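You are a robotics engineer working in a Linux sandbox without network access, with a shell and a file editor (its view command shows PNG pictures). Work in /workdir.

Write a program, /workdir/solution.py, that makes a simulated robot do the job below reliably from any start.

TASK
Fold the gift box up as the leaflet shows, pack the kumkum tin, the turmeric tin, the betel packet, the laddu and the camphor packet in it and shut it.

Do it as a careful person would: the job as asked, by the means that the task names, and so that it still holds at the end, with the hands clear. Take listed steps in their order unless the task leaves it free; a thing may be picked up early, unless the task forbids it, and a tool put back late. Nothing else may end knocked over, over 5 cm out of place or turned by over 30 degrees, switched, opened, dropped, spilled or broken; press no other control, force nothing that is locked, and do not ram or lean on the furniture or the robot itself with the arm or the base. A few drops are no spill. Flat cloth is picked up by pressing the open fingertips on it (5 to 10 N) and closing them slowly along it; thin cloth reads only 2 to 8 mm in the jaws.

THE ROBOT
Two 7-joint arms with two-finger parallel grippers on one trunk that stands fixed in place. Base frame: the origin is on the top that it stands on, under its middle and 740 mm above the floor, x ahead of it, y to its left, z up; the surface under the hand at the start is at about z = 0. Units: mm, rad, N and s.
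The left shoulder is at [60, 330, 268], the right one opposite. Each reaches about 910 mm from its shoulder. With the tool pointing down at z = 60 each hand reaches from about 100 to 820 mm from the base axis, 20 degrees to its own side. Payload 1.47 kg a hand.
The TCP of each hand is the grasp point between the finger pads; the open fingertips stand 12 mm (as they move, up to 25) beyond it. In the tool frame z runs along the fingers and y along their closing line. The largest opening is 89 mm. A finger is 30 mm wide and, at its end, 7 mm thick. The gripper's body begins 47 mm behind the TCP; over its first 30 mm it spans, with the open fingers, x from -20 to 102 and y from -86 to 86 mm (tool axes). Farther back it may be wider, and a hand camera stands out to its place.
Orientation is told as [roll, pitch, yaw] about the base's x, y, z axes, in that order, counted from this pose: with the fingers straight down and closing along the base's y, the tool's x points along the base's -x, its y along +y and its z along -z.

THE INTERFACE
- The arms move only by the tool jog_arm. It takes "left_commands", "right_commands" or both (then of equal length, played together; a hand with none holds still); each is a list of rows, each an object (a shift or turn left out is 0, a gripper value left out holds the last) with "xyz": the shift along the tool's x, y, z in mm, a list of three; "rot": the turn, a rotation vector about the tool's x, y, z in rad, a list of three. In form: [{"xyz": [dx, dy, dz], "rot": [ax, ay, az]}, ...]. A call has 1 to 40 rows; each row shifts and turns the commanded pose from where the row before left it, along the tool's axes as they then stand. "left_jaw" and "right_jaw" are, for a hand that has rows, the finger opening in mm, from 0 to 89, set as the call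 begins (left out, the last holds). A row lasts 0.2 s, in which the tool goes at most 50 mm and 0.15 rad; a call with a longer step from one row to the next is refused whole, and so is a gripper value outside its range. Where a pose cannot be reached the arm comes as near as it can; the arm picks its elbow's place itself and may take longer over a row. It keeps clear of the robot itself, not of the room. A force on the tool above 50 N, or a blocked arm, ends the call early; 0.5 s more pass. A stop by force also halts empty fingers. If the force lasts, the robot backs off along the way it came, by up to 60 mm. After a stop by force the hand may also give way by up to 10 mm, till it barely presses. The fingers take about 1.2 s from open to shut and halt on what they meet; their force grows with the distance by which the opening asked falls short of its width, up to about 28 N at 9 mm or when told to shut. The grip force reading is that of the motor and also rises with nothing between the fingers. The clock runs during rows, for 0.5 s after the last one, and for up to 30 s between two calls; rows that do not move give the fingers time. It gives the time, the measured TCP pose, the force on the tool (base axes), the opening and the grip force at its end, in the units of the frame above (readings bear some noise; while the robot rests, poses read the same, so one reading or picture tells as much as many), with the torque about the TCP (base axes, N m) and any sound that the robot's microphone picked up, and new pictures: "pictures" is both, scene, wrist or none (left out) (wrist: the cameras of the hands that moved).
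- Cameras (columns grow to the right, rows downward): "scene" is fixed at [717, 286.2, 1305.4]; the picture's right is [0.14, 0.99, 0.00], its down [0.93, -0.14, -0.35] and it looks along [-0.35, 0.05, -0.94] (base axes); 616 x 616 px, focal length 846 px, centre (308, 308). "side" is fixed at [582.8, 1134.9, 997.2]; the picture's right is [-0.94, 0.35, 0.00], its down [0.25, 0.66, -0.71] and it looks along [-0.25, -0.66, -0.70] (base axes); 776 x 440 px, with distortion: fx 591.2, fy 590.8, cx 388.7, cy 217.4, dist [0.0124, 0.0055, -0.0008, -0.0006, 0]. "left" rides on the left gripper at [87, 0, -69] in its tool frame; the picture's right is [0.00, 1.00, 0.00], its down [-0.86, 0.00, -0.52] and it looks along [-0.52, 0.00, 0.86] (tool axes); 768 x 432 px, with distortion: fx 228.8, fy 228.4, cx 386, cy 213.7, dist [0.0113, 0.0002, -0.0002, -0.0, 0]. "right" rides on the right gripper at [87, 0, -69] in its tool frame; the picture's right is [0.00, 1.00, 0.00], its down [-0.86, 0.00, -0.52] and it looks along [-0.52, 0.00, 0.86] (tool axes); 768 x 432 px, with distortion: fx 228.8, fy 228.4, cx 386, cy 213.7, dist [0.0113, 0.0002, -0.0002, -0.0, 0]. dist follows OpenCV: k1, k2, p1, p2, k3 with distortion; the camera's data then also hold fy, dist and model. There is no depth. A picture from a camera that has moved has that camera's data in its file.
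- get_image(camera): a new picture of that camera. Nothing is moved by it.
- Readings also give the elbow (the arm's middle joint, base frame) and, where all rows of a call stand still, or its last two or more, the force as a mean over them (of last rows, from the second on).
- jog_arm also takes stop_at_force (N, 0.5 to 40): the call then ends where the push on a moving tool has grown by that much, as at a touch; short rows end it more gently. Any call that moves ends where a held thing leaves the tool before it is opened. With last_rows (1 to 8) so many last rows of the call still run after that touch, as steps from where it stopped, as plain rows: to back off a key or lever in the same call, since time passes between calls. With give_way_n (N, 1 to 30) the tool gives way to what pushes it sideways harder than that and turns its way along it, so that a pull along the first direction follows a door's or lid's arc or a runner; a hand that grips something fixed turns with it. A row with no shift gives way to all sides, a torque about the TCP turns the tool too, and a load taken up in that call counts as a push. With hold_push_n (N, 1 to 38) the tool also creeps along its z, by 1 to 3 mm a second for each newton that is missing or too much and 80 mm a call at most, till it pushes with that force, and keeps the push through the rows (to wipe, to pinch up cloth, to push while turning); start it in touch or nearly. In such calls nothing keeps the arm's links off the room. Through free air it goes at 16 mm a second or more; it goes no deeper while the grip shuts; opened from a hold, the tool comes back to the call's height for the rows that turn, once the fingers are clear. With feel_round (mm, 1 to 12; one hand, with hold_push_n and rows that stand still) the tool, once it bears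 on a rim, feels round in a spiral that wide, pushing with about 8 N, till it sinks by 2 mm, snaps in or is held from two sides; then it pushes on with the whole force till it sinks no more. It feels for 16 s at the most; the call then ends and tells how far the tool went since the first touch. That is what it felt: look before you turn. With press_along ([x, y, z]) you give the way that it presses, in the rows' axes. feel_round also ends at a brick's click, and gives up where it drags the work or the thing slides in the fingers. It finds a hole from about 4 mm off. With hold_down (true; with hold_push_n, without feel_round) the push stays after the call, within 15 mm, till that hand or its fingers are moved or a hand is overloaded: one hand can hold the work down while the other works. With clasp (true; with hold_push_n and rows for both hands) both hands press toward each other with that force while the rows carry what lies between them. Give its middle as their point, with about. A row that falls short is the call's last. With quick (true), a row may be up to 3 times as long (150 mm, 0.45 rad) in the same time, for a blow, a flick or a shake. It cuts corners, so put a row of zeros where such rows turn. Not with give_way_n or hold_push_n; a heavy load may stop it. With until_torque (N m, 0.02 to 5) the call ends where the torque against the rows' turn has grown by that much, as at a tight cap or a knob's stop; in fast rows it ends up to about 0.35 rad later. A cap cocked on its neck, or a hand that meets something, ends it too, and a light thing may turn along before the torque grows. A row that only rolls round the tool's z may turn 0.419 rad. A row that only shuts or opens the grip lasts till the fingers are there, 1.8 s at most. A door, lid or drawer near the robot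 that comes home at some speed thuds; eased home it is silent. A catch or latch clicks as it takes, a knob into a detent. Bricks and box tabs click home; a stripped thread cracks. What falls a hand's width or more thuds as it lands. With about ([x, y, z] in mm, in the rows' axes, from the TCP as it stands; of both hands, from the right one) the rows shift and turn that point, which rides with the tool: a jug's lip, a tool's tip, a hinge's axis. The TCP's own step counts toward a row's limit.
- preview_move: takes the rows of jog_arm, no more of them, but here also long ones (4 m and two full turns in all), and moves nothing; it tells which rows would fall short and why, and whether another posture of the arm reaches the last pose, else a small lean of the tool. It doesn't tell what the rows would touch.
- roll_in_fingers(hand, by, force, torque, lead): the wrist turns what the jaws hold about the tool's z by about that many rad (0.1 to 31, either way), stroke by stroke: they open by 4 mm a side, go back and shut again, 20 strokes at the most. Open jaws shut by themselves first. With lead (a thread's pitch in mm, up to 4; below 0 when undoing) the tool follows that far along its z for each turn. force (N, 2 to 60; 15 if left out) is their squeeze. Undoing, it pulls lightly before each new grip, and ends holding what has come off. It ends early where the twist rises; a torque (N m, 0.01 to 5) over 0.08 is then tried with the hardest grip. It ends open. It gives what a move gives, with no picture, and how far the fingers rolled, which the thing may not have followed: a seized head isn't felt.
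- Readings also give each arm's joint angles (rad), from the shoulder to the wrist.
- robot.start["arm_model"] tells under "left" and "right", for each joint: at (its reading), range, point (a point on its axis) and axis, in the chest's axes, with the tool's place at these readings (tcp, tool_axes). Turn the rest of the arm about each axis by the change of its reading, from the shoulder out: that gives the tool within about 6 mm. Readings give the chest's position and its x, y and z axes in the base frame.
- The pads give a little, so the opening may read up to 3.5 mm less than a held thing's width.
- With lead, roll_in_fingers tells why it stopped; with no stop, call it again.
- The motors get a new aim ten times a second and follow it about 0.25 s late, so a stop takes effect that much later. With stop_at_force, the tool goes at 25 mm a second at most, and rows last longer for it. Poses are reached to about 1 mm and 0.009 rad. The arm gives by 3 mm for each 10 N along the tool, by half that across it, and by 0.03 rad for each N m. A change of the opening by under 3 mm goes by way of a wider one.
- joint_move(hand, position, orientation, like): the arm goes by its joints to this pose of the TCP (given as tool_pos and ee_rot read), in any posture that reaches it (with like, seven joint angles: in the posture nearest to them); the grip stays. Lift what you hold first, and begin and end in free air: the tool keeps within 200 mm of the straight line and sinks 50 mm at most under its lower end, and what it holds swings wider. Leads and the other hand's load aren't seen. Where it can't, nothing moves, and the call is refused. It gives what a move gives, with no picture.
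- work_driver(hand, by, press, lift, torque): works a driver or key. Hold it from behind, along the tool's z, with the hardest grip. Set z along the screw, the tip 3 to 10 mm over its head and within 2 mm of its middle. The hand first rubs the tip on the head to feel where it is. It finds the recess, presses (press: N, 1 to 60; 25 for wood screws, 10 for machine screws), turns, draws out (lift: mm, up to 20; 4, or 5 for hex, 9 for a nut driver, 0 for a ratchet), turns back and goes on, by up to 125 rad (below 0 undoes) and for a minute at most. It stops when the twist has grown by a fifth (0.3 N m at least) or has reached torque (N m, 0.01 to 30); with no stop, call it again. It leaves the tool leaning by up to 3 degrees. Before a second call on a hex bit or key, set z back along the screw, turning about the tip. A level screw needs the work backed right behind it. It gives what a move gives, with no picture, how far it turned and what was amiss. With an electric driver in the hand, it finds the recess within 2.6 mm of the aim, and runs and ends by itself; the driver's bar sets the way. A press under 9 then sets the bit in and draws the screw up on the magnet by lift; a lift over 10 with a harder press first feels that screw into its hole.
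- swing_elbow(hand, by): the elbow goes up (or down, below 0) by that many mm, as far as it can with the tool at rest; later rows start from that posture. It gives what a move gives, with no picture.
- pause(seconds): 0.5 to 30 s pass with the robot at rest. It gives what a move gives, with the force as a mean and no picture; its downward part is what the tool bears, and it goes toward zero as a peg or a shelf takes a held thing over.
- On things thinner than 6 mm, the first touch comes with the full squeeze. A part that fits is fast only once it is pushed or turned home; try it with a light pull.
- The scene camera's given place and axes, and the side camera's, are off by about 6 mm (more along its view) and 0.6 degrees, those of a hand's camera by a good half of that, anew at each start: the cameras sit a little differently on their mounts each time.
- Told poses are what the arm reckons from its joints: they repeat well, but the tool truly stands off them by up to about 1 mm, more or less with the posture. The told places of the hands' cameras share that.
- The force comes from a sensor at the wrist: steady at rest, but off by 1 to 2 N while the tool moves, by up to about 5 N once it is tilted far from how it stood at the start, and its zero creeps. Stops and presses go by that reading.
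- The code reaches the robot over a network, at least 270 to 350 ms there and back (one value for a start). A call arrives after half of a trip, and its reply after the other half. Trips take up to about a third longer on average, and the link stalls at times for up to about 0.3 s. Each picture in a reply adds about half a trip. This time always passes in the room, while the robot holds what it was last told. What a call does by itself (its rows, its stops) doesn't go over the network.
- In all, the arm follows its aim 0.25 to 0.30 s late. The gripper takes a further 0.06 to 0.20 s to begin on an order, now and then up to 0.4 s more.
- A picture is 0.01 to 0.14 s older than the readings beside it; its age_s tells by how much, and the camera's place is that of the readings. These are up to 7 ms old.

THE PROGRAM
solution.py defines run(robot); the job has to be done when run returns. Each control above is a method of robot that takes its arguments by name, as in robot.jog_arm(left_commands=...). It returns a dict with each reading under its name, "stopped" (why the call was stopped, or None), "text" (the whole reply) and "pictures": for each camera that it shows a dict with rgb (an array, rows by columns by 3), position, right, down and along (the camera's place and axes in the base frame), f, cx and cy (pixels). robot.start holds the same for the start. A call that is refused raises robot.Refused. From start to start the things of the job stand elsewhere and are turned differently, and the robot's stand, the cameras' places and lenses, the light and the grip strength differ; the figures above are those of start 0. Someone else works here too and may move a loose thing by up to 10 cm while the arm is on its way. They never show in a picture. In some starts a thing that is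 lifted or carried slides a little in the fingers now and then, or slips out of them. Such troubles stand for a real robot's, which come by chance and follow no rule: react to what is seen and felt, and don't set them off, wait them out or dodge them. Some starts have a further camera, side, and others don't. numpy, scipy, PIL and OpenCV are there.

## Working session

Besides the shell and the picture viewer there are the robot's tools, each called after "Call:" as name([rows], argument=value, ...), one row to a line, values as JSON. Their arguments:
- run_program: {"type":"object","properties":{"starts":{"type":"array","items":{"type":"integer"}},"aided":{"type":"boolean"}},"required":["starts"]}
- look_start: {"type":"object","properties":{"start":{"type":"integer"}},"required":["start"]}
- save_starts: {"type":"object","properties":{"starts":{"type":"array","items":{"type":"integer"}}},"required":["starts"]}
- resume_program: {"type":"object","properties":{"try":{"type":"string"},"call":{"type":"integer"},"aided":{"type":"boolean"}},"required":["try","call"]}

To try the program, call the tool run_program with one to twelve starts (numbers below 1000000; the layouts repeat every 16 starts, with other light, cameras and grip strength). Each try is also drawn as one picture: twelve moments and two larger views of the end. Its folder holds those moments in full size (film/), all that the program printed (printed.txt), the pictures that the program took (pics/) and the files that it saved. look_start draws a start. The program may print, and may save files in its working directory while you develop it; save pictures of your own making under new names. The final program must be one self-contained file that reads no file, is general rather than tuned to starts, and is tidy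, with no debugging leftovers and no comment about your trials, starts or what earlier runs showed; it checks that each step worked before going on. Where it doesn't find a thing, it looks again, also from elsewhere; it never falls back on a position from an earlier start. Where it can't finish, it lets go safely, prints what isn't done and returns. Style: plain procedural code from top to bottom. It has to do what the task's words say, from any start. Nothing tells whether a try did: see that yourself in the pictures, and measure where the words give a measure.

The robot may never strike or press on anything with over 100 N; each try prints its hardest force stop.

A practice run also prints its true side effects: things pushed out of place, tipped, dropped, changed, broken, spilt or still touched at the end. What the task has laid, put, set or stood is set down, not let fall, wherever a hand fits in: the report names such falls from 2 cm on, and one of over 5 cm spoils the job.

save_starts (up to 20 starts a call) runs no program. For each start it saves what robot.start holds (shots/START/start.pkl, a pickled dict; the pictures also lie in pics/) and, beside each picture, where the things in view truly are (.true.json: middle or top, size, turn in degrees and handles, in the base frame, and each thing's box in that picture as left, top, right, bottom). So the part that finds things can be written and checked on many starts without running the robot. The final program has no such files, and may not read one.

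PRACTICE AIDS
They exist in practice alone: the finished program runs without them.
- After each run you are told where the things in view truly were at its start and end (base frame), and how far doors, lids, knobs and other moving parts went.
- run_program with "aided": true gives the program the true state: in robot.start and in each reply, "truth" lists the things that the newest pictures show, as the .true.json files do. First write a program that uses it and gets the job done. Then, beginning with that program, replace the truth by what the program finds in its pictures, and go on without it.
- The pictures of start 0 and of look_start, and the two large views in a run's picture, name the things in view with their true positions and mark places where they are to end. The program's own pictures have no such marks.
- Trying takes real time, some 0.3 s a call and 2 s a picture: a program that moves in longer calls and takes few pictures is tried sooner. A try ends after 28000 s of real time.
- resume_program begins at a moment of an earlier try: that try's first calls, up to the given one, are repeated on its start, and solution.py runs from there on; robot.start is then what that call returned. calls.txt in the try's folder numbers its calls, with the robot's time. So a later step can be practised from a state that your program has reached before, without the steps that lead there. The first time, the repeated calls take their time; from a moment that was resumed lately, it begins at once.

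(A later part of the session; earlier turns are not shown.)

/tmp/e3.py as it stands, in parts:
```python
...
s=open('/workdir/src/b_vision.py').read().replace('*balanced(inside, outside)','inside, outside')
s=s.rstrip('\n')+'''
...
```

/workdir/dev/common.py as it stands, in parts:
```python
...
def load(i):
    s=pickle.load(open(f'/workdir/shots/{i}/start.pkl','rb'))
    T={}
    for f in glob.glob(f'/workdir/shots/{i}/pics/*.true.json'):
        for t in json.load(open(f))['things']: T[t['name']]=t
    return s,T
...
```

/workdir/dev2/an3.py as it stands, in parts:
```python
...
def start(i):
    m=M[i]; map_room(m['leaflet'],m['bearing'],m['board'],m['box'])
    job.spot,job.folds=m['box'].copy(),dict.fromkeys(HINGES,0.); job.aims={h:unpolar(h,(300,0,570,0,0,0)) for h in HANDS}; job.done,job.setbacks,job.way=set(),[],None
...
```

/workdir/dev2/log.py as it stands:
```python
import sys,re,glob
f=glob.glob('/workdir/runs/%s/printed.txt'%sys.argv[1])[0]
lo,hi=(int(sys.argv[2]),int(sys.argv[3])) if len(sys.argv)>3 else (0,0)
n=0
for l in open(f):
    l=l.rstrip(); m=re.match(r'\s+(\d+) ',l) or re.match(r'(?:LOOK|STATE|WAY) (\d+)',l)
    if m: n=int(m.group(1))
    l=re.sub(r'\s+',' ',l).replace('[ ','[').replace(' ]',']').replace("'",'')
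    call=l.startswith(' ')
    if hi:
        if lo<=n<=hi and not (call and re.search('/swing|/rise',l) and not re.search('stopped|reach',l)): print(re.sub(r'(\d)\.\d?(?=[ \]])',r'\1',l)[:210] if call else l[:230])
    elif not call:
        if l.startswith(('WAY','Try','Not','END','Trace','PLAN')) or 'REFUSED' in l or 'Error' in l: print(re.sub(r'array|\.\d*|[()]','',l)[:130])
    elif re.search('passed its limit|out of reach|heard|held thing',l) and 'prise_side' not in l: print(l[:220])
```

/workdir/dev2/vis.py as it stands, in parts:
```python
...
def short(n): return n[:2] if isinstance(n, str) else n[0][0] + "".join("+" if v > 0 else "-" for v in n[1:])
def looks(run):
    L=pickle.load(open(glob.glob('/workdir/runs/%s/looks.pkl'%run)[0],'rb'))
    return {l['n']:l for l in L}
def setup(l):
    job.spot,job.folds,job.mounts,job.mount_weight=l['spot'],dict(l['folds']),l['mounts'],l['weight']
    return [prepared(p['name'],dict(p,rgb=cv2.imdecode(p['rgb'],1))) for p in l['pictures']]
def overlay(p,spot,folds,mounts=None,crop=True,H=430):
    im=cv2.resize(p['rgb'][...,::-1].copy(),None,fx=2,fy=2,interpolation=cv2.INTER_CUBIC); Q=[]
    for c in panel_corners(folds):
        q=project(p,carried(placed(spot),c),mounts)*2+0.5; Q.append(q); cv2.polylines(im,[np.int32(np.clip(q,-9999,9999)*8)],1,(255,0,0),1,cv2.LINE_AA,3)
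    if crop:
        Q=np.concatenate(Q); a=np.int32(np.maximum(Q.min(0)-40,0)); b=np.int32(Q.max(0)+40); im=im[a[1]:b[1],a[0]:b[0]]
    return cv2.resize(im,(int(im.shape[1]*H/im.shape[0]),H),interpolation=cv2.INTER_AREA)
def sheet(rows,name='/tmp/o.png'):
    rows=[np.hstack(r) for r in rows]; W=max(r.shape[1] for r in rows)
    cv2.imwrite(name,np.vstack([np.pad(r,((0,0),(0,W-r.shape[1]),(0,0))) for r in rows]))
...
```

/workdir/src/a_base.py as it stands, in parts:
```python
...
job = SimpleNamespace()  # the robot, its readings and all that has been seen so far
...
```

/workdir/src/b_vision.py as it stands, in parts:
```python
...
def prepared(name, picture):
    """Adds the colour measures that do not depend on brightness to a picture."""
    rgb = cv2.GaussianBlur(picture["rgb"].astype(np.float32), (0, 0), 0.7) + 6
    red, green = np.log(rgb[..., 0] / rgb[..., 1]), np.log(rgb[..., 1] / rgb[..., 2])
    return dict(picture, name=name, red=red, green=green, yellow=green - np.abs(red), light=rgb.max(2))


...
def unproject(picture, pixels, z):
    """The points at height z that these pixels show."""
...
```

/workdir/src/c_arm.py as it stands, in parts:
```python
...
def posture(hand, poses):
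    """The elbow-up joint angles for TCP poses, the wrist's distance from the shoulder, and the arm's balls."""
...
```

```bash
cd /workdir; python3 dev2/log.py 095_start7 0 146 | cut -c1-160 | grep -v "gather_side/press\|touch_down"
```

```text
LOOK 0 [s, l, r] [133.2 -65.8 266.6] err [3.5 4.4 -0.4] share 0.95 hits 180 cpu 2.3
ROOM [551.9 -70.9 272.] 270.0 [300.9 286. -2.] [133.2 -65.8 266.6]
STATE 0 0s
PLAN lift 0 room 26 cpu 0.7 (right, floor, 0, 0, 3, array([133.2, -65.8, 266.6]), array([163.2, -50.8, 266.6]))
LOOK 9 [r, r, r, s] [131.1 -60.9 266.5] err [-1.2 2. -0.5] share 0.92 hits 321 cpu 0.4
LOOK 11 [s, r] [131.1 -60.7 266.5] err [-1.4 2.1 -0.5] share 0.94 hits 168 cpu 0.3
 12 26s r prepare/move_box tip [4 2 109] F [0 0 -0] w 0 g 21.4
 13 28s r move_box/press_down tip [0 -0 8] F [0 -0 -0] w 0 g 20.6
 15 31s r move_box/press_down tip [-0 0 2] F [6 -0 15] w 0 g 23.0
 16 33s r prepare/move_box tip [-5 16 3] F [0 0 1] w 0 g 22 stopped in row 5 (right hand): the force on the tool passed
Trying again, as the right hand stopped short: stopped in row 5 (right hand): the force on the tool passed its limit at 50 N (the readings are from after the st
 17 34s l free_hands/let_go tip [-567 180 317] F [-0 -0 -0] w 88 g 0.0
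 19 36s r free_hands/let_go tip [-5 16 3] F [0 0 0] w 0 g 21.9
LOOK 23 [s, l, r] [143.2 -57.2 266.3] err [-0.9 2.1 0.3] share 0.96 hits 251 cpu 0.5
STATE 23 38s
LOOK 26 [s, r] [143.1 -57.5 266.3] err [-0.6 2. 0.3] share 0.94 hits 161 cpu 0.3
WAY 26 lift_side room 18 {hand: right, dislike: 0.0, s: -1, y: 0, facing: 1}
 27 45s r lift_side/prise_side tip [-113 0 121] F [0 0 -0] w 88 g 0.0
 28 46s r prise_side/press_down tip [-112 0 6] F [0 0 -0] w 88 g 0.0
 30 50s r prise_side/press_down tip [-114 0 1] F [2 -0 12] w 89 g 1.2
 31 51s r lift_side/prise_side tip [-115 0 1] F [0 -0 15] w 76 g 10.6
 32 55s r lift_side/prise_side tip [-114 0 8] F [-2 -0 11] w 76 g 9.8
 33 58s r lift_side/prise_side tip [-110 1 7] F [-0 -0 1] w 69 g 0 stopped in row 12 (right hand): the held thing left the tool
 34 62s r lift_side/prise_side tip [-109 0 7] F [0 0 2] w 69 g 0.0
 35 63s r lift_side/prise_side tip [-112 -0 34] F [0 0 -0] w 88 g 0.1
LOOK 37 [s, r] [143.1 -58.3 266.6] err [-0.9 2. 0.6] share 0.89 hits 130 cpu 0.3 s-=5/5
 38 65s r lift_side/prise_side tip [-112 -0 34] F [0 0 -0] w 88 g 0.0
 39 67s r prise_side/press_down tip [-112 0 5] F [0 0 -0] w 88 g 0.1
 41 70s r prise_side/press_down tip [-114 -0 1] F [3 0 12] w 89 g 1.1
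 42 72s r lift_side/prise_side tip [-116 0 1] F [0 -1 15] w 76 g 10.6
 43 76s r lift_side/prise_side tip [-114 0 8] F [-0 -0 13] w 76 g 10.2
 44 79s r lift_side/prise_side tip [-111 0 8] F [0 -0 1] w 69 g 0 stopped in row 15 (right hand): the held thing left the tool
 45 82s r lift_side/prise_side tip [-109 0 7] F [0 0 2] w 69 g 0.3
 46 83s r lift_side/prise_side tip [-112 0 34] F [0 0 -0] w 88 g 0.0
LOOK 48 [s, r] [143.2 -64.2 266.6] err [-0.9 1.1 0.6] share 0.89 hits 130 cpu 0.2 s-=8/9
 49 86s r lift_side/prise_side tip [-118 -0 34] F [0 0 -0] w 88 g 0.1
 50 87s r prise_side/press_down tip [-112 0 4] F [0 -0 -0] w 88 g 0.0
 52 91s r prise_side/press_down tip [-114 0 1] F [2 -1 13] w 89 g 0.8
 53 92s r lift_side/prise_side tip [-117 0 1] F [-1 -1 15] w 76 g 10.8
 54 96s r lift_side/prise_side tip [-114 0 8] F [-2 -2 12] w 76 g 10.0
 55 100s r lift_side/prise_side tip [-111 -0 8] F [-0 -0 1] w 69 g 0 stopped in row 15 (right hand): the held thing left the tool
 56 102s r lift_side/prise_side tip [-109 0 7] F [0 0 2] w 69 g 0.5
 57 104s r lift_side/prise_side tip [-112 0 34] F [0 0 -0] w 88 g 0.0
LOOK 59 [s, r] [142.9 -71.1 266.8] err [-1. 0.8 -0.2] share 0.84 hits 129 cpu 0.5 s-=13/13
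 60 107s r lift_side/gather_side tip [-119 1 25] F [0 0 -0] w 62 g 0.0
 64 114s r lift_side/gather_side tip [-135 -0 6] F [-2 -0 18] w 31 g 25.0
 65 115s r lift_side/gather_side tip [-138 -0 17] F [3 1 7] w 17 g 26.9
 66 119s r do_steps/lift_side tip [-123 -1 40] F [-1 -1 9] w 11 g 25.0
 67 122s r do_steps/lift_side tip [-119 -1 45] F [0 0 -0] w 69 g 0.0
 68 124s r do_steps/lift_side tip [-124 1 111] F [0 0 -0] w 69 g 0.1
LOOK 70 [s, r] [142. -71.6 267.2] err [-1.5 0.9 0.2] share 0.94 hits 163 cpu 0.5 s-=36/32
Trying again, as a side sank back.
 71 127s l free_hands/let_go tip [-575 175 317] F [-0 -0 0] w 88 g 0.0
 73 130s r free_hands/let_go tip [-124 3 117] F [0 0 -0] w 88 g 0.1
LOOK 77 [s, l, r] [141.6 -71. 267.] err [-2.1 0.5 0.] share 0.97 hits 282 cpu 0.5 s-=38/32
STATE 77 131s
PLAN lift 0 room 22 cpu 0.7 (right, floor, 0, 0, 2, array([141.6, -71. , 267.]), array([156.6, -56. , 267.]))
LOOK 80 [s, r] [141.7 -71.3 267.] err [-1.8 0.6 0.] share 0.93 hits 176 cpu 0.3 s-=36/32
 81 140s r prepare/move_box tip [-0 -0 109] F [0 0 -0] w 0 g 22.2
 82 142s r move_box/press_down tip [-0 -0 8] F [-0 0 -0] w 0 g 22.5
 84 146s r move_box/press_down tip [-0 -0 2] F [5 -1 15] w 0 g 21.9
 85 147s r prepare/move_box tip [-1 1 2] F [0 0 0] w 0 g 22 stopped in row 4 (right hand): the force on the tool passed
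Trying again, as the right hand stopped short: stopped in row 4 (right hand): the force on the tool passed its limit at 50 N (the readings are from after the st
 86 148s l free_hands/let_go tip [-575 174 317] F [-0 -0 0] w 88 g 0.0
 88 150s r free_hands/let_go tip [-2 1 2] F [0 -0 0] w 0 g 22.6
LOOK 92 [s, l, r] [142.7 -69.8 267.] err [-2.2 0.6 0.] share 0.96 hits 299 cpu 0.6 s-=38/32
STATE 92 152s
PLAN lift 0 room 23 cpu 0.8 (right, floor, 0, 0, 2, array([142.7, -69.8, 267.]), array([157.7, -54.8, 267.]))
LOOK 95 [s, r] [143.3 -71.2 267.2] err [-0.9 1.2 0.2] share 0.89 hits 171 cpu 0.3 s-=34/32
 96 162s r prepare/move_box tip [-1 -0 109] F [0 0 -0] w 0 g 22.5
 97 163s r move_box/press_down tip [0 -0 8] F [0 -0 0] w 0 g 23.0
 99 167s r move_box/press_down tip [-0 -0 2] F [5 -1 15] w 0 g 21.7
 100 168s r prepare/move_box tip [-4 3 2] F [0 0 0] w 0 g 21 stopped in row 4 (right hand): the force on the tool passed
Trying again, as the right hand stopped short: stopped in row 4 (right hand): the force on the tool passed its limit at 50 N (the readings are from after the st
 101 169s l free_hands/let_go tip [-575 174 317] F [-0 0 0] w 88 g 0.2
 103 172s r free_hands/let_go tip [-4 3 2] F [0 -0 0] w 0 g 21.7
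LOOK 107 [s, l, r] [144.6 -67.5 266.7] err [-2.6 1.4 -0.3] share 0.91 hits 273 cpu 0.5 s+=11/0 s-=38/32
STATE 107 173s
PLAN lift 0 room 24 cpu 0.7 (left, floor, 0, 0, 2, array([144.6, -67.5, 266.7]), array([159.6, -52.5, 266.7]))
LOOK 117 [l, l, l, s] [143.9 -69.7 267.2] err [-0.3 0.9 0.2] share 0.91 hits 288 cpu 0.4 s-=34/32
LOOK 119 [s, l] [144.1 -69.5 267.2] err [-0.6 1.1 0.2] share 0.94 hits 147 cpu 0.3 s-=33/32
 120 198s l prepare/move_box tip [-1 0 109] F [-0 -0 0] w 0 g 22.6
 121 199s l move_box/press_down tip [0 0 7] F [0 0 -0] w 0 g 22.9
 123 203s l move_box/press_down tip [0 0 2] F [-5 -1 12] w 0 g 21.6
 124 204s l prepare/move_box tip [-13 14 2] F [0 -2 8] w 0 g 22.0
 125 206s l move_box/let_go tip [3 -0 2] F [0 -2 9] w 0 g 22.5
LOOK 128 [s, l] [153.1 -62.2 266.8] err [-0.9 1. -0.2] share 0.94 hits 148 cpu 0.3 s-=34/32
LOOK 131 [s, l] [153.3 -61.8 266.8] err [-1.3 1.3 -0.2] share 0.94 hits 155 cpu 0.3 s-=38/32
WAY 131 lift_side room 18 {hand: left, dislike: 0.0, s: -1, y: 0, facing: 1}
 132 213s l lift_side/gather_side tip [-113 -0 113] F [-0 -0 -0] w 63 g 0.0
 137 222s l lift_side/gather_side tip [-122 2 2] F [3 -0 13] w 2 g 24.6
 138 223s l lift_side/gather_side tip [-139 0 15] F [0 -0 0] w 2 g 25.3
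 139 226s l do_steps/lift_side tip [-126 1 14] F [-2 0 10] w 3 g 24.1
 140 228s l do_steps/lift_side tip [-126 -0 17] F [-1 -0 2] w 71 g 0.0
 141 231s l do_steps/lift_side tip [-126 -0 114] F [0 -0 0] w 70 g 0.0
LOOK 143 [s, l] [154.4 -51.9 267.4] err [-0.2 1.4 -0.6] share 0.93 hits 142 cpu 0.5 s-=69/66
STATE 143 231s
```

```bash
cd /workdir; cat > /tmp/v1.py <<'E'
exec(open('/workdir/dev2/vis.py').read())
rows=[]
for run,n in (('095_start1',205),):
    l=looks(run)[n]; P=setup(l); ts,tf=l['truth']; print(ts,{short(k):round(v) for k,v in tf.items()},l['spot'],{short(k):round(v) for k,v in l['folds'].items()})
    F={**l['folds'],**tf}
    rows.append([overlay(p,ts,F,H=380) for p in P[:2]])
l=looks('095_start7'); n=sorted(l)[1]; l=l[n]; P=setup(l); ts,tf=l['truth']
rows.append([overlay(p,ts,{**l['folds'],**tf},crop=False,H=480) for p in P[:2]])
sheet(rows)
E
python3 /tmp/v1.py
```

```text
[252. 208.  48.] {'fr': 0, 'to': 0, 'in': 0, 'ba': 0, 's+': 70, 'w+': 1, 'e++': 0, 'e+-': 0, 's-': 84} [239.  189.6  49.1] {'fr': 0, 'to': 0, 'in': 0, 'ba': 0, 'li': 0, 'fl': 0, 's+': 48, 'w+': 0, 'e++': 0, 'e+-': 1, 's-': 88, 'w-': 0, 'e-+': 0, 'e--': 0}
```

View /tmp/o.png

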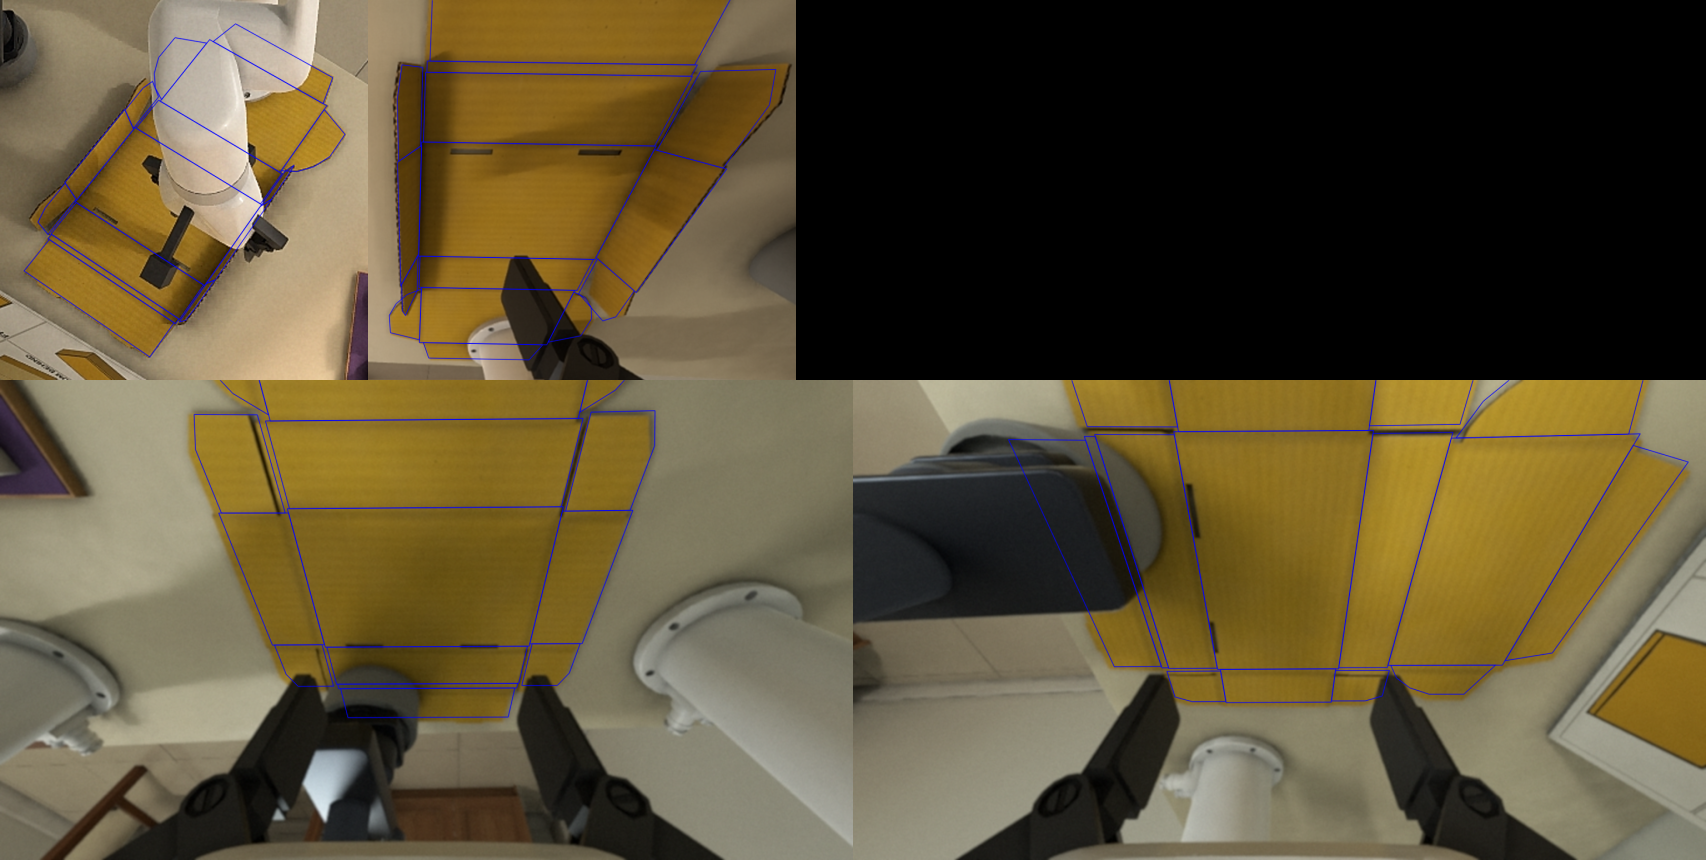

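```bash
cd /workdir; for r in 094_start6 094_start9 095_start3 095_start5 095_start7 095_start9 095_start14; do echo $r; grep -A3 "roll_front" runs/$r/printed.txt | grep LOOK | sed 's/.*cpu//' | cut -c1-150; grep "click" runs/$r/printed.txt | grep heard | sed 's/  */ /g' | cut -c1-150; done; python3 dev2/log.py 095_start3 | grep -n "front"
```

```text
094_start6
 0.3 fr=47/50 to=49/51 in=33/53 s+=86/83 e++=88/85 e+-=86/85 s-=57/83 e-+=83/84 e--=83/84
 345 652s r click_front/press_down tip [ 64.7 -59.9 54.7] F [ 5.1 4.6 20.2] w 0.0 g 22.3 heard: click, click
094_start9
 0.3 fr=60/85 to=56/46 in=30/47 s+=88/84 e++=86/84 e+-=87/85 s-=88/84 e-+=90/84 e--=85/84
 352 688s l click_front/press_down tip [-65.7 -59.5 54.2] F [-7.8 4. 21. ] w 0.0 g 22.4 heard: click, click
095_start3
 0.4 fr=42/49 to=52/51 in=33/52 s+=86/84 e++=85/84 e+-=85/84 s-=88/82 e-+=85/85 e--=85/85
 502 906s r fold_front/click_front tip [-59. -58. 7.9] F [0.6 0.7 1. ] w 26.0 g 0.1 heard: click, click
095_start5
 0.3 fr=47/50 to=50/47 in=28/50 s+=88/85 e++=85/85 e+-=85/84 s-=87/85 e-+=85/86 e--=85/84
 327 614s l fold_front/click_front tip [-60.3 -59.5 7.9] F [-0.1 0.6 0. ] w 26.0 g 0.1 heard: click, click
095_start7
 0.4 fr=46/49 to=44/96 in=32/26 s+=91/86 e++=85/85 e+-=85/84 s-=87/85 e-+=85/84 e--=85/85
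 355 628s l fold_front/click_front tip [-61. -60.1 9.7] F [-2.6 -2.9 -0.1] w 9.5 g 14.9 heard: click, click
095_start9
 0.3 fr=48/49 to=48/90 in=27/30 s+=91/86 e++=85/85 e+-=85/84 s-=88/86 e-+=85/86 e--=85/84
 314 633s l click_front/press_down tip [-64.9 -60.1 54.4] F [-10.5 4.9 26.8] w 0.0 g 22.5 heard: click, click
095_start14
 0.7 fr=42/50 to=49/43 in=33/50 s+=89/86 e++=85/85 e+-=85/84 s-=89/84 e-+=85/86 e--=85/83
 409 743s l fold_front/click_front tip [-60.5 -58. 8.9] F [ 0. 0.1 -0.5] w 25.9 g 0.1 heard: click, click
14:WAY 246 fold_front room 31 {hand: right, dislike: 0, s: -1}
16:WAY 329 fold_front room 34 {hand: left, dislike: 0, s: 1}
17: 348 651s l fold_front/squeeze_front tip [58.1 -55.8 16.3] F [0.6 -0.1 -1.1] w 26.4 g 2.1 stopped in row 5 (left hand): the held thing left the tool;
19:WAY 399 fold_front room 22 {hand: left, dislike: 12, s: 1}
20: 418 761s l fold_front/squeeze_front tip [59.3 -55.7 17.] F [0.7 -0.4 -1.6] w 26.8 g 3.7 stopped in row 4 (left hand): the held thing left the tool;
22:WAY 470 fold_front room 15 {hand: right, dislike: 12, s: -1}
23: 492 891s l fold_front/click_front tip [34.6 34.5 26.7] F [0.8 -0.4 2.] w 43.6 g 0.1 stopped in row 3 (left hand): the held thing left the tool;
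24: 502 906s r fold_front/click_front tip [-59. -58. 7.9] F [0.6 0.7 1.] w 26.0 g 0.1 heard: click, click
```

```bash
cd /workdir; python3 dev2/log.py 095_start5 520 612 | grep -v "^LOOK.*tin\|packet" | cut -c1-200 | head -70; grep -m3 "Trying again, as the left arm" runs/095_start5/printed.txt
```

```text
 520 1001s r pack_gift/set_down tip [35 -25 17] F [-0 -0 -0] w 53 g 0.2
 521 1003s r pack_gift/set_down tip [36 -25 47] F [-0 -0 -0] w 53 g 0.0
STATE 522 1004s
PLAN lift 0 room 37 cpu 2.0 (right, front, 0, -1, 3, array([240.5, -27.6, 200.2]), array([255.5, -12.6, 192.7]))
LOOK 525 [s, r] [239.7 -25.5 200.2] err [1.9 -4.4 0.2] share 0.97 hits 352 cpu 0.3 fr=92/90 to=72/73 in=107/106 ba=36/40 li=4/1 fl=55 s+=93/89 w+=95/91 e++=85/86 e+-=88/90 s-=91/89 w-=92 e-+=85/86 e--
 526 1013s r move_box/pinch_front tip [-0 -60 75] F [-0 -0 -0] w 40 g 0.1
 527 1014s r move_box/pinch_front tip [0 -60 29] F [-0 -0 -0] w 40 g 0.0
 528 1016s r pinch_front/pinch tip [0 -60 29] F [-0 -0 0] w 9 g 27.6
 529 1018s r prepare/move_box tip [-27 -66 29] F [-0 -0 0] w 9 g 28.0
 530 1020s r move_box/let_go tip [-0 -60 29] F [-0 -0 0] w 36 g 0.0
LOOK 533 [s, r] [255. -9. 192.7] err [2.1 -4.6 -0.3] share 0.96 hits 349 cpu 0.3 fr=93/90 to=72/72 in=107/107 ba=35 li=4 fl=54 s+=93/89 w+=95 e++=86/86 e+-=89/90 s-=91/89 w-=95 e-+=85/86 e--=89/90
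LOOK 537 [s, r] [255.6 -10.6 192.8] err [1.8 -2.9 -0.2] share 0.96 hits 290 cpu 0.3 fr=92/90 to=71/72 in=107/107 ba=36/39 li=4/0 fl=55/59 s+=93/89 w+=95/91 e++=85/86 e+-=86/90 s-=90/89 w-=93/93 e-+=85
WAY 537 shut_lid room 37 {hand: right, dislike: 0}
 540 1033s r do_steps/shut_lid tip [0 227 77] F [-0 -0 0] w 0 g 20.9
 542 1037s l travel/swing tip [-11 -95 211] F [0 0 0] w 0 g 20 stopped (left hand): the arm was blocked (forearm on somethi
Trying again, as the left arm stopped on its way: stopped (left hand): the arm was blocked (forearm on something outside); the commanded pose is now the measured one.
 543 1038s l free_hands/let_go tip [-11 -95 212] F [0 0 0] w 0 g 20.6
 545 1041s r free_hands/let_go tip [0 227 77] F [-0 -0 -0] w 0 g 20.0
LOOK 549 [s, l, r] [256.5 -13.2 192.7] err [1.5 -0.1 -0.3] share 0.93 hits 411 cpu 0.7 fr=89/90 to=72/72 in=107/107 ba=36/39 li=5/0 fl=57/59 s+=93/89 w+=95/91 e++=85/86 e+-=87/90 s-=90/89 w-=94/93 e-+
STATE 549 1042s
LOOK 554 [s, r] [255.4 -10.5 192.7] err [2. -3. -0.3] share 0.96 hits 311 cpu 0.3 fr=92 to=73/72 in=107 ba=35/39 li=4/0 fl=59/59 s+=93/89 w+=95/91 e++=85/86 e+-=86 s-=90 w-=93/93 e-+=85/86 e--=87
WAY 554 shut_lid room 25 {hand: right, dislike: 12}
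 557 1054s r do_steps/shut_lid tip [0 228 77] F [-0 -0 0] w 0 g 19.9
 559 1057s l travel/swing tip [-8 -95 215] F [0 0 0] w 0 g 20 stopped (left hand): the arm was blocked (forearm on somethi
Trying again, as the left arm stopped on its way: stopped (left hand): the arm was blocked (forearm on something outside); the commanded pose is now the measured one.
 560 1059s l free_hands/let_go tip [-8 -95 216] F [0 0 0] w 0 g 20.6
 562 1061s r free_hands/let_go tip [0 227 77] F [-0 -0 -0] w 0 g 20.8
LOOK 566 [s, l, r] [256.4 -13.1 192.7] err [1.6 -0.2 -0.3] share 0.92 hits 409 cpu 0.7 fr=89/90 to=73/72 in=107/107 ba=36/39 li=5/0 fl=58/59 s+=93/89 w+=95/91 e++=85/86 e+-=89/90 s-=90/89 w-=94/93 e-+
STATE 566 1062s
LOOK 571 [s, r] [255.3 -10.6 192.7] err [2.1 -2.9 -0.3] share 0.96 hits 306 cpu 0.3 fr=92 to=72/72 in=107 ba=35/39 li=5/0 fl=59/59 s+=93/89 w+=95/91 e++=85/86 e+-=86 s-=90 w-=92/93 e-+=85/86 e--=87
WAY 571 shut_lid room 13 {hand: right, dislike: 24}
 574 1074s r do_steps/shut_lid tip [0 228 77] F [-0 -0 0] w 0 g 20.6
 576 1077s l travel/swing tip [-6 -93 214] F [0 0 -0] w 0 g 20 stopped (left hand): the arm was blocked (forearm on somethi
Trying again, as the left arm stopped on its way: stopped (left hand): the arm was blocked (forearm on something outside); the commanded pose is now the measured one.
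 577 1078s l free_hands/let_go tip [-6 -93 213] F [0 0 0] w 0 g 20.7
 579 1081s r free_hands/let_go tip [0 228 77] F [-0 -0 -0] w 0 g 20.5
LOOK 583 [s, l, r] [256.5 -13.2 192.7] err [1.5 -0.2 -0.3] share 0.92 hits 411 cpu 0.6 fr=89/90 to=72/72 in=107/107 ba=36/39 li=5/0 fl=59/59 s+=94/89 w+=95/91 e++=85/86 e+-=88/90 s-=90/89 w-=94/93 e-+
STATE 583 1082s
PLAN lift 0 room 41 cpu 1.8 (right, front, 0, -1, 17, array([256.5, -13.2, 192.7]), array([256.5, 31.8, 312.7]))
LOOK 588 [s, r] [254.9 -9.1 192.7] err [2.1 -4.5 -0.3] share 0.94 hits 377 cpu 0.3 fr=93/90 to=72/72 in=107/107 ba=35/39 li=4/0 fl=54/59 s+=93/89 w+=95/91 e++=85/86 e+-=89/90 s-=90/89 w-=94/93 e-+=85/
 589 1096s r move_box/pinch_front tip [-0 -60 75] F [-0 -0 -0] w 40 g 0.1
 590 1098s r move_box/pinch_front tip [-0 -60 30] F [-1 -0 -0] w 40 g 0.0
 591 1100s r pinch_front/pinch tip [-0 -60 29] F [-0 -0 -0] w 9 g 28.0
 592 1105s r prepare/move_box tip [41 -9 28] F [-0 -0 -0] w 9 g 28.2
 593 1107s r move_box/let_go tip [-0 -60 29] F [-0 1 -0] w 36 g 0.1
LOOK 596 [s, r] [252. 33.4 312.6] err [-3. -2.7 -0.4] share 0.96 hits 281 cpu 0.3 fr=92/90 to=72/72 in=107/107 ba=35 li=4 fl=57 s+=91/89 w+=94 e++=85/86 e+-=89/90 s-=93/89 w-=93 e-+=85/86 e--=89/90
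LOOK 600 [s, l] [252.6 33.1 312.7] err [-2.4 -2.4 -0.3] share 0.93 hits 273 cpu 0.3 fr=92 to=68/72 in=107 ba=35/38 li=4/0 fl=60/59 s+=90/89 w+=92/90 e++=85/86 e+-=88/90 s-=93/89 w-=93/93 e-+=85/86 e--
WAY 600 shut_lid room 37 {hand: left, dislike: 0}
 603 1120s l do_steps/shut_lid tip [0 228 76] F [0 -0 0] w 0 g 20.5
 606 1127s r do_steps/shut_lid tip [-0 -79 34] F [-0 0 -0] w 0 g 20.3
 607 1129s l do_steps/shut_lid tip [0 130 134] F [0 -0 -0] w 0 g 21.8
 608 1131s l do_steps/shut_lid tip [-0 75 106] F [0 0 0] w 0 g 21.8
 609 1133s l do_steps/shut_lid tip [0 55 96] F [0 1 2] w 0 g 22.3
 610 1136s l do_steps/shut_lid tip [0 33 73] F [1 0 2] w 0 g 22.4
 611 1137s r do_steps/shut_lid tip [-0 -106 80] F [-0 1 -0] w 0 g 20.7
 612 1142s r do_steps/shut_lid tip [-0 -65 57] F [-0 -1 -0] w 0 g 22.6
Trying again, as the left arm stopped on its way: stopped (left hand): the arm was blocked (forearm on something outside); the commanded pose is now the measured one.
Trying again, as the left arm stopped on its way: stopped (left hand): the arm was blocked (forearm on something outside); the commanded pose is now the measured one.
Trying again, as the left arm stopped on its way: stopped (left hand): the arm was blocked (forearm on something outside); the commanded pose is now the measured one.
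```

```bash
cd /workdir; ls runs/095_start5 runs/095_start5/film | head -60; grep -n "^ *54[0-3]" runs/095_start5/calls.txt | cut -c1-400; cat > /tmp/v2.py <<'E'
exec(open('/workdir/dev2/vis.py').read())
L=looks('095_start5')
l=L[549]; P=setup(l)
sheet([[cv2.resize(p['rgb'][...,::-1],None,fx=500/p['rgb'].shape[0],fy=500/p['rgb'].shape[0]) for p in P[:2]]])
E
python3 /tmp/v2.py
```

```text
runs/095_start5:
calls.txt
film
film.png
looks.pkl
pics
printed.txt
solution.py
state_160.pkl
state_175.pkl
state_194.pkl
state_206.pkl
state_218.pkl
state_239.pkl
state_263.pkl
state_287.pkl
state_331.pkl
state_355.pkl
state_408.pkl
state_430.pkl
state_451.pkl
state_472.pkl
state_500.pkl
state_522.pkl
state_549.pkl
state_566.pkl
state_583.pkl
state_79.pkl
state_8.pkl
state_99.pkl

runs/095_start5/film:
00_0s.png
01_128s.png
02_381s.png
03_498s.png
04_642s.png
05_784s.png
06_867s.png
07_989s.png
08_1028s.png
09_1063s.png
10_1109s.png
11_1151s.png
540:540 1032.9 s jog_arm
541:541 1034.6 s jog_arm
542:542 1037.2 s joint_move
543:543 1038.5 s jog_arm
```

View /tmp/o.png

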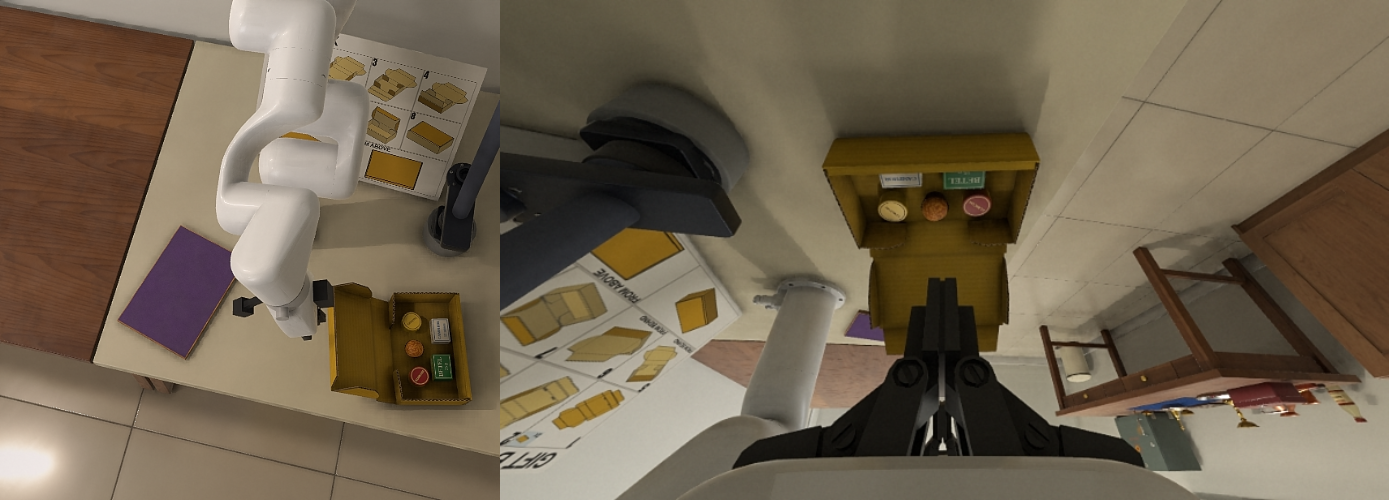

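```bash
cd /workdir; python3 -c "
import cv2,numpy as np
ims=[cv2.imread('runs/095_start5/film/'+f) for f in ('08_1028s.png','09_1063s.png')]
print(ims[0].shape)
cv2.imwrite('/tmp/o.png',np.hstack([cv2.resize(i,None,fx=600/i.shape[0],fy=600/i.shape[0]) for i in ims]))"; grep ROOM runs/095_start5/printed.txt; ls shots/5/pics; python3 -c "
import pickle;s=pickle.load(open('/workdir/shots/5/start.pkl','rb'))
for k,p in s['pictures'].items(): print(k,p['position'],p['along'])"
```

```text
(400, 640, 3)
ROOM [-198.  -228.1   83. ] 90.0 [ 235.8 -496.3   74. ] [ 197.5 -221.3  449.9]
000_left.json
000_left.png
000_left.true.json
000_right.json
000_right.png
000_right.true.json
000_scene.json
000_scene.png
000_scene.true.json
000_side.json
000_side.png
000_side.true.json
scene [ 653.3 -257.7 1310.8] [-0.3769 -0.088  -0.9221]
right [ -18.8 -730.2  324. ] [ 0.5165 -0.0021 -0.8563]
left [374.3 -49.7 282.4] [ 5.172e-01 -8.000e-04 -8.558e-01]
side [345.5  91.9 900.9] [-0.235  -0.4918 -0.8384]
```

View /tmp/o.png

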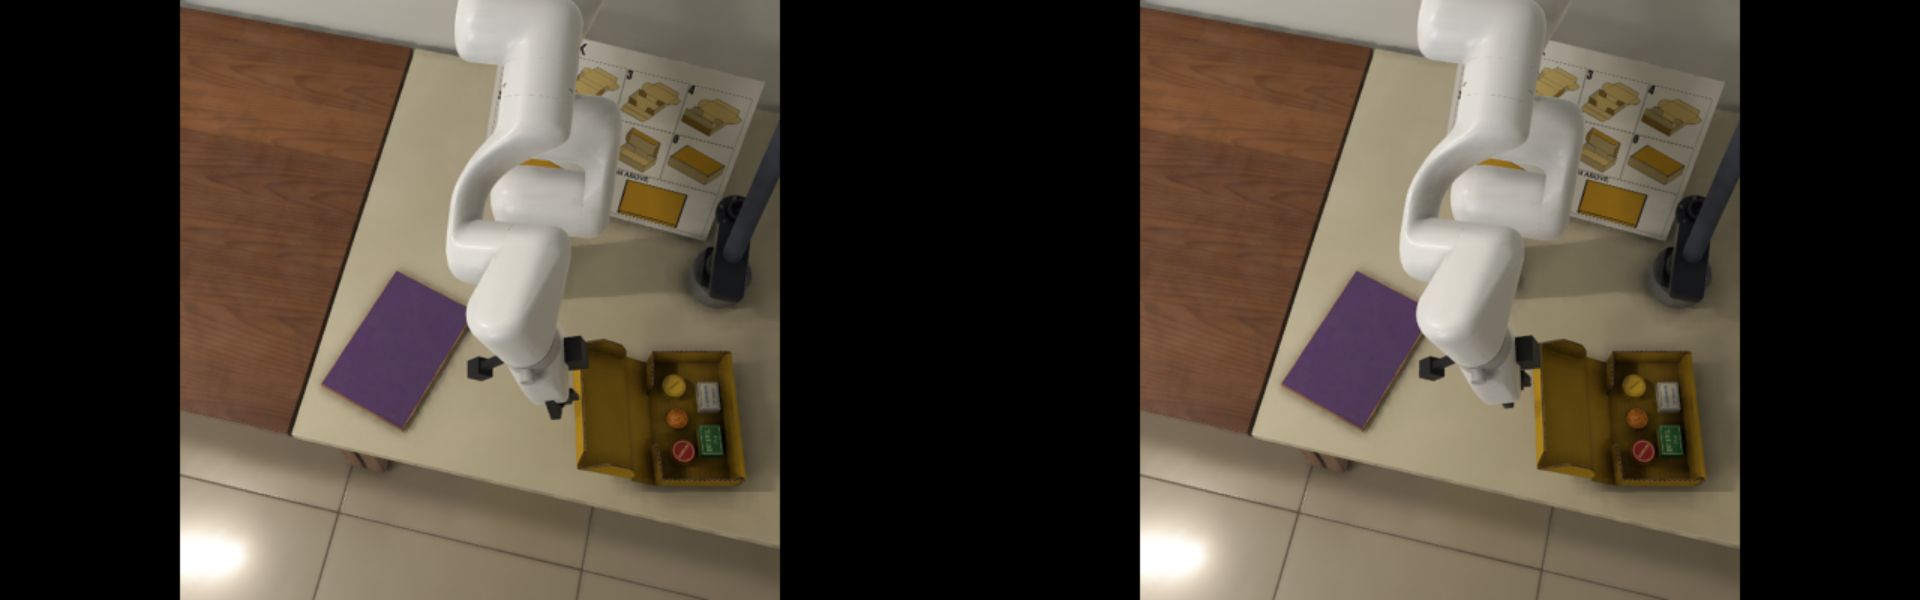

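```bash
cd /workdir; cat > /tmp/v3.py <<'E'
exec(open('/workdir/dev2/vis.py').read())
L=looks('095_start5'); l=L[549]
p=[q for q in l['pictures'] if q['name']=='left'][0]
ax=np.stack([p['right'],p['down'],p['along']],1)
T=np.array([[0,1,0],[-.86,0,-.52],[-.52,0,.86]]).T
R=ax@np.linalg.inv(T); pose=np.eye(4); pose[:3,:3]=R; pose[:3,3]=p['position']-R@[87,0,-69]
j,s,b=posture('left',pose); print(j,s); print(b)
st=pickle.load(open('/workdir/runs/095_start5/state_549.pkl','rb')); print(st['walls'],st['table'],st['room_axes'])
S=pickle.load(open('/workdir/shots/5/start.pkl','rb')); print(S['left_tool_pos'],S['left_joint angles'],S['left_elbow'])
ims=[S['pictures'][k]['rgb'][...,::-1] for k in ('side','left','right')]
q=cv2.imdecode([q for q in l['pictures'] if q['name']=='right'][0]['rgb'],1)[...,::-1]
sheet([[cv2.resize(i,(768,432)) for i in ims[:2]],[ims[2],q]])
E
python3 /tmp/v3.py
```

```text
[ 46.3 -51.7  -0.  161.7  12.   53.2 141.9] 233.9255302534914
[[244.2  90.1 229.3]
 [279.6 119.4 289.2]
 [197.3 102.6 287.1]
 [222.3 191.8 275.8]
 [233.5 129.3 339.5]
 [227.1 152.6 404.8]
 [221.  174.9 467.4]
 [164.2 220.9 446.8]
 [ 53.8 336.5 504.7]
 [-76.4 472.9 490.7]
 [ -8.2 401.5 379.3]
 [ 60.  330.  268. ]]
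[ 560.   357.9  803.  2060. ] [360.  317.9 603.  369.5] [[ 0. -1. -0.  1.]
 [ 1.  0. -1. -0.]
 [ 0.  0.  0.  0.]]
[460.8, -49.6, 212.4] [0.555, 0.291, 0.232, 1.723, -0.073, 1.134, -2.332] [167.0, 249.1, 533.9]
```

View /tmp/o.png

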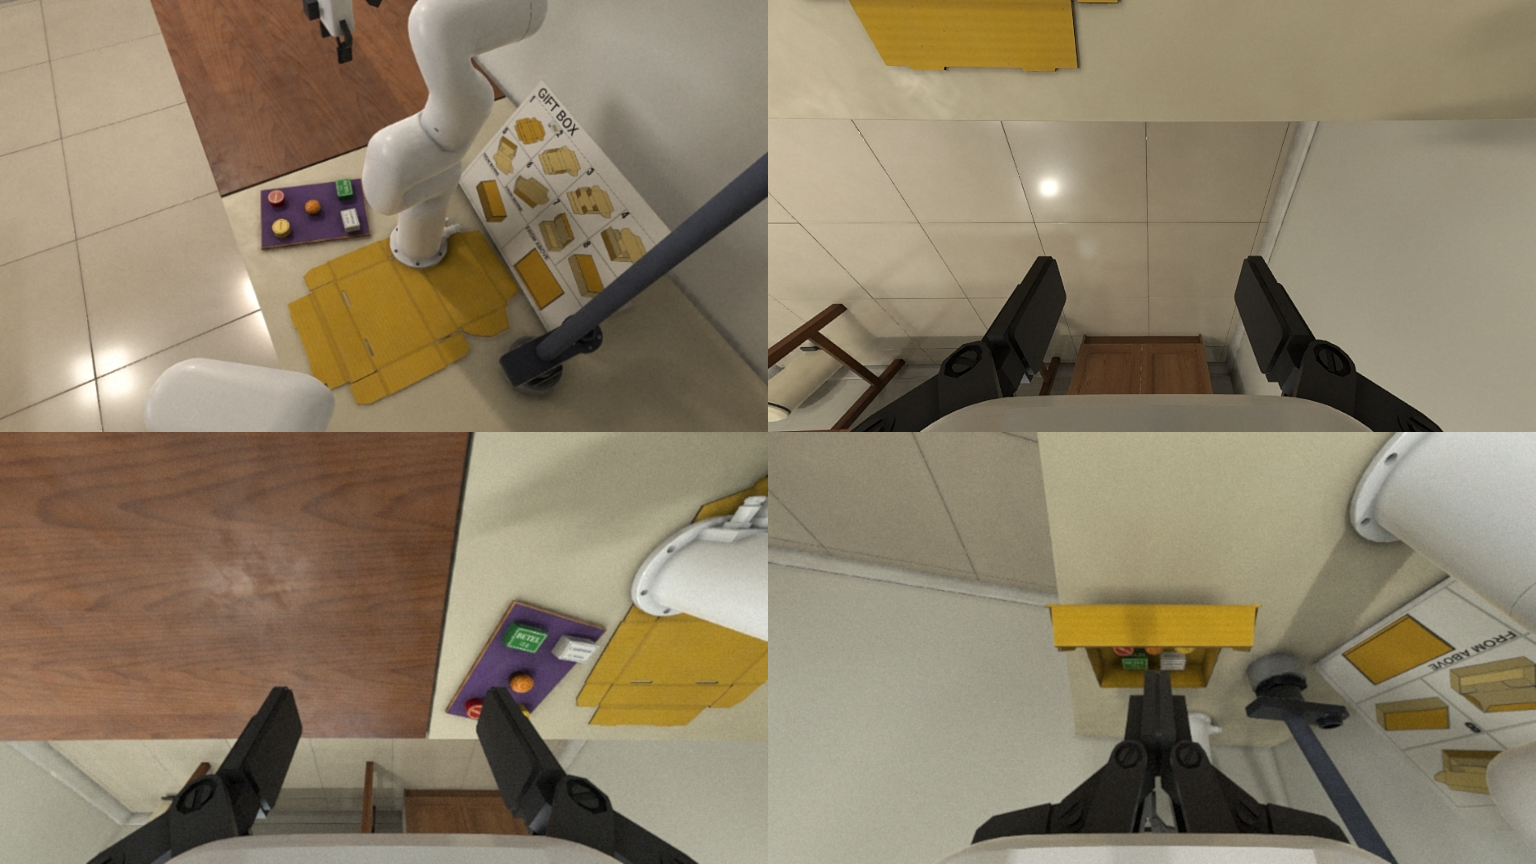

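```bash
cd /workdir; cat > /tmp/v4.py <<'E'
exec(open('/workdir/dev2/vis.py').read())
job.mounts=np.zeros(18)
S=pickle.load(open('/workdir/shots/5/start.pkl','rb'))
p=prepared('left',S['pictures']['left'])
print(unproject(p,[(531,122),(495,230),(540,122),(505,230)],-740))
print(unproject(p,[(100,120),(530,121)],0))
L=looks('095_start5'); l=L[549]; P=setup(l)
print(unproject(P[2],[(10,128),(280,172),(10,138),(280,180)],-740))
print(unproject(P[2],[(308,305)],0))
print(S['arm_model']['left'])
E
python3 /tmp/v4.py; grep -l "blocked" runs/*/printed.txt | tr '\n' ' '; grep -h "blocked" runs/*/printed.txt | grep -v "^Try" | sed 's/  */ /g' | cut -c1-170 | tail -20
```

```text
[[ 543.4  555.2 -740. ]
 [1095.6  542.2 -740. ]
 [ 543.6  592.5 -740. ]
 [1095.5  596.2 -740. ]]
[[ 420.2 -375.8    0. ]
 [ 419.9  115.9    0. ]]
[[1919.   653.  -740. ]
 [ 728.8  652.1 -740. ]
 [1972.9  720.4 -740. ]
 [ 737.   717.7 -740. ]]
[[419.1 585.7   0. ]]
{'at': [0.55484, 0.29234, 0.23161, 1.72299, -0.07365, 1.13429, -2.33246], 'range': [[-3.05433, 3.05433], [-2.02458, 2.05949], [-3.05433, 3.05433], [-0.05236, 3.15905], [-3.05433, 3.05433], [-1.65806, 3.10669], [-3.05433, 3.05433]], 'point': [[60.0, 330.0, 0.0], [60.0, 330.0, 0.0], [131.8, 285.5, 280.6], [167.0, 249.5, 265.9], [408.2, 5.4, 191.2], [408.2, 5.4, 191.2], [460.7, -49.6, 94.3]], 'axis': [[0.0, 0.0, -1.0], [0.5268, 0.85, 0.0], [-0.245, 0.1518, -0.9576], [0.6996, 0.7114, -0.0662], [-0.6263, 0.6552, 0.4225], [0.723, 0.6908, 0.0005], [-0.0006, -0.0001, 1.0]], 'slides': [False, False, False, False, False, False, False], 'tcp': [460.8, -49.5, -55.5], 'tool_axes': [[-1.0, -0.001, -0.0006], [-0.001, 1.0, 0.0001], [0.0006, 0.0001, -1.0]]}
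runs/054_start6/printed.txt runs/065_start6/printed.txt runs/095_start5/printed.txt 7 left t 416.7 err [-103.3 -307.3 -86.2] rerr 0.449 pos [226.7 172.7 213.8] F [0.1, 0.4, -0.1] w 39.8 stop stopped in row 7 (left hand): the arm was blocked []
2 jm left dt 6.2 [ 33.7 -39.9 9.5] [ 42.9 -60.8 -0. 152.9 0. 87.9 -157.1] [ 51.6 -49.5 -6.6 147. -2.7 81.2 -115.9] stopped (left hand): the arm was blocked (upper arm on 
 542 1037s l travel/swing tip [-11.1 -95. 211.9] F [0.2 0.7 0.4] w 0.0 g 20.2 stopped (left hand): the arm was blocked (forearm on somethi
 559 1057s l travel/swing tip [ -8. -95.8 215.9] F [0.6 0.9 0.1] w 0.0 g 20.4 stopped (left hand): the arm was blocked (forearm on somethi
 576 1077s l travel/swing tip [ -6.7 -93.5 214.1] F [ 0.3 0.4 -0.1] w 0.0 g 20.3 stopped (left hand): the arm was blocked (forearm on somethi
```

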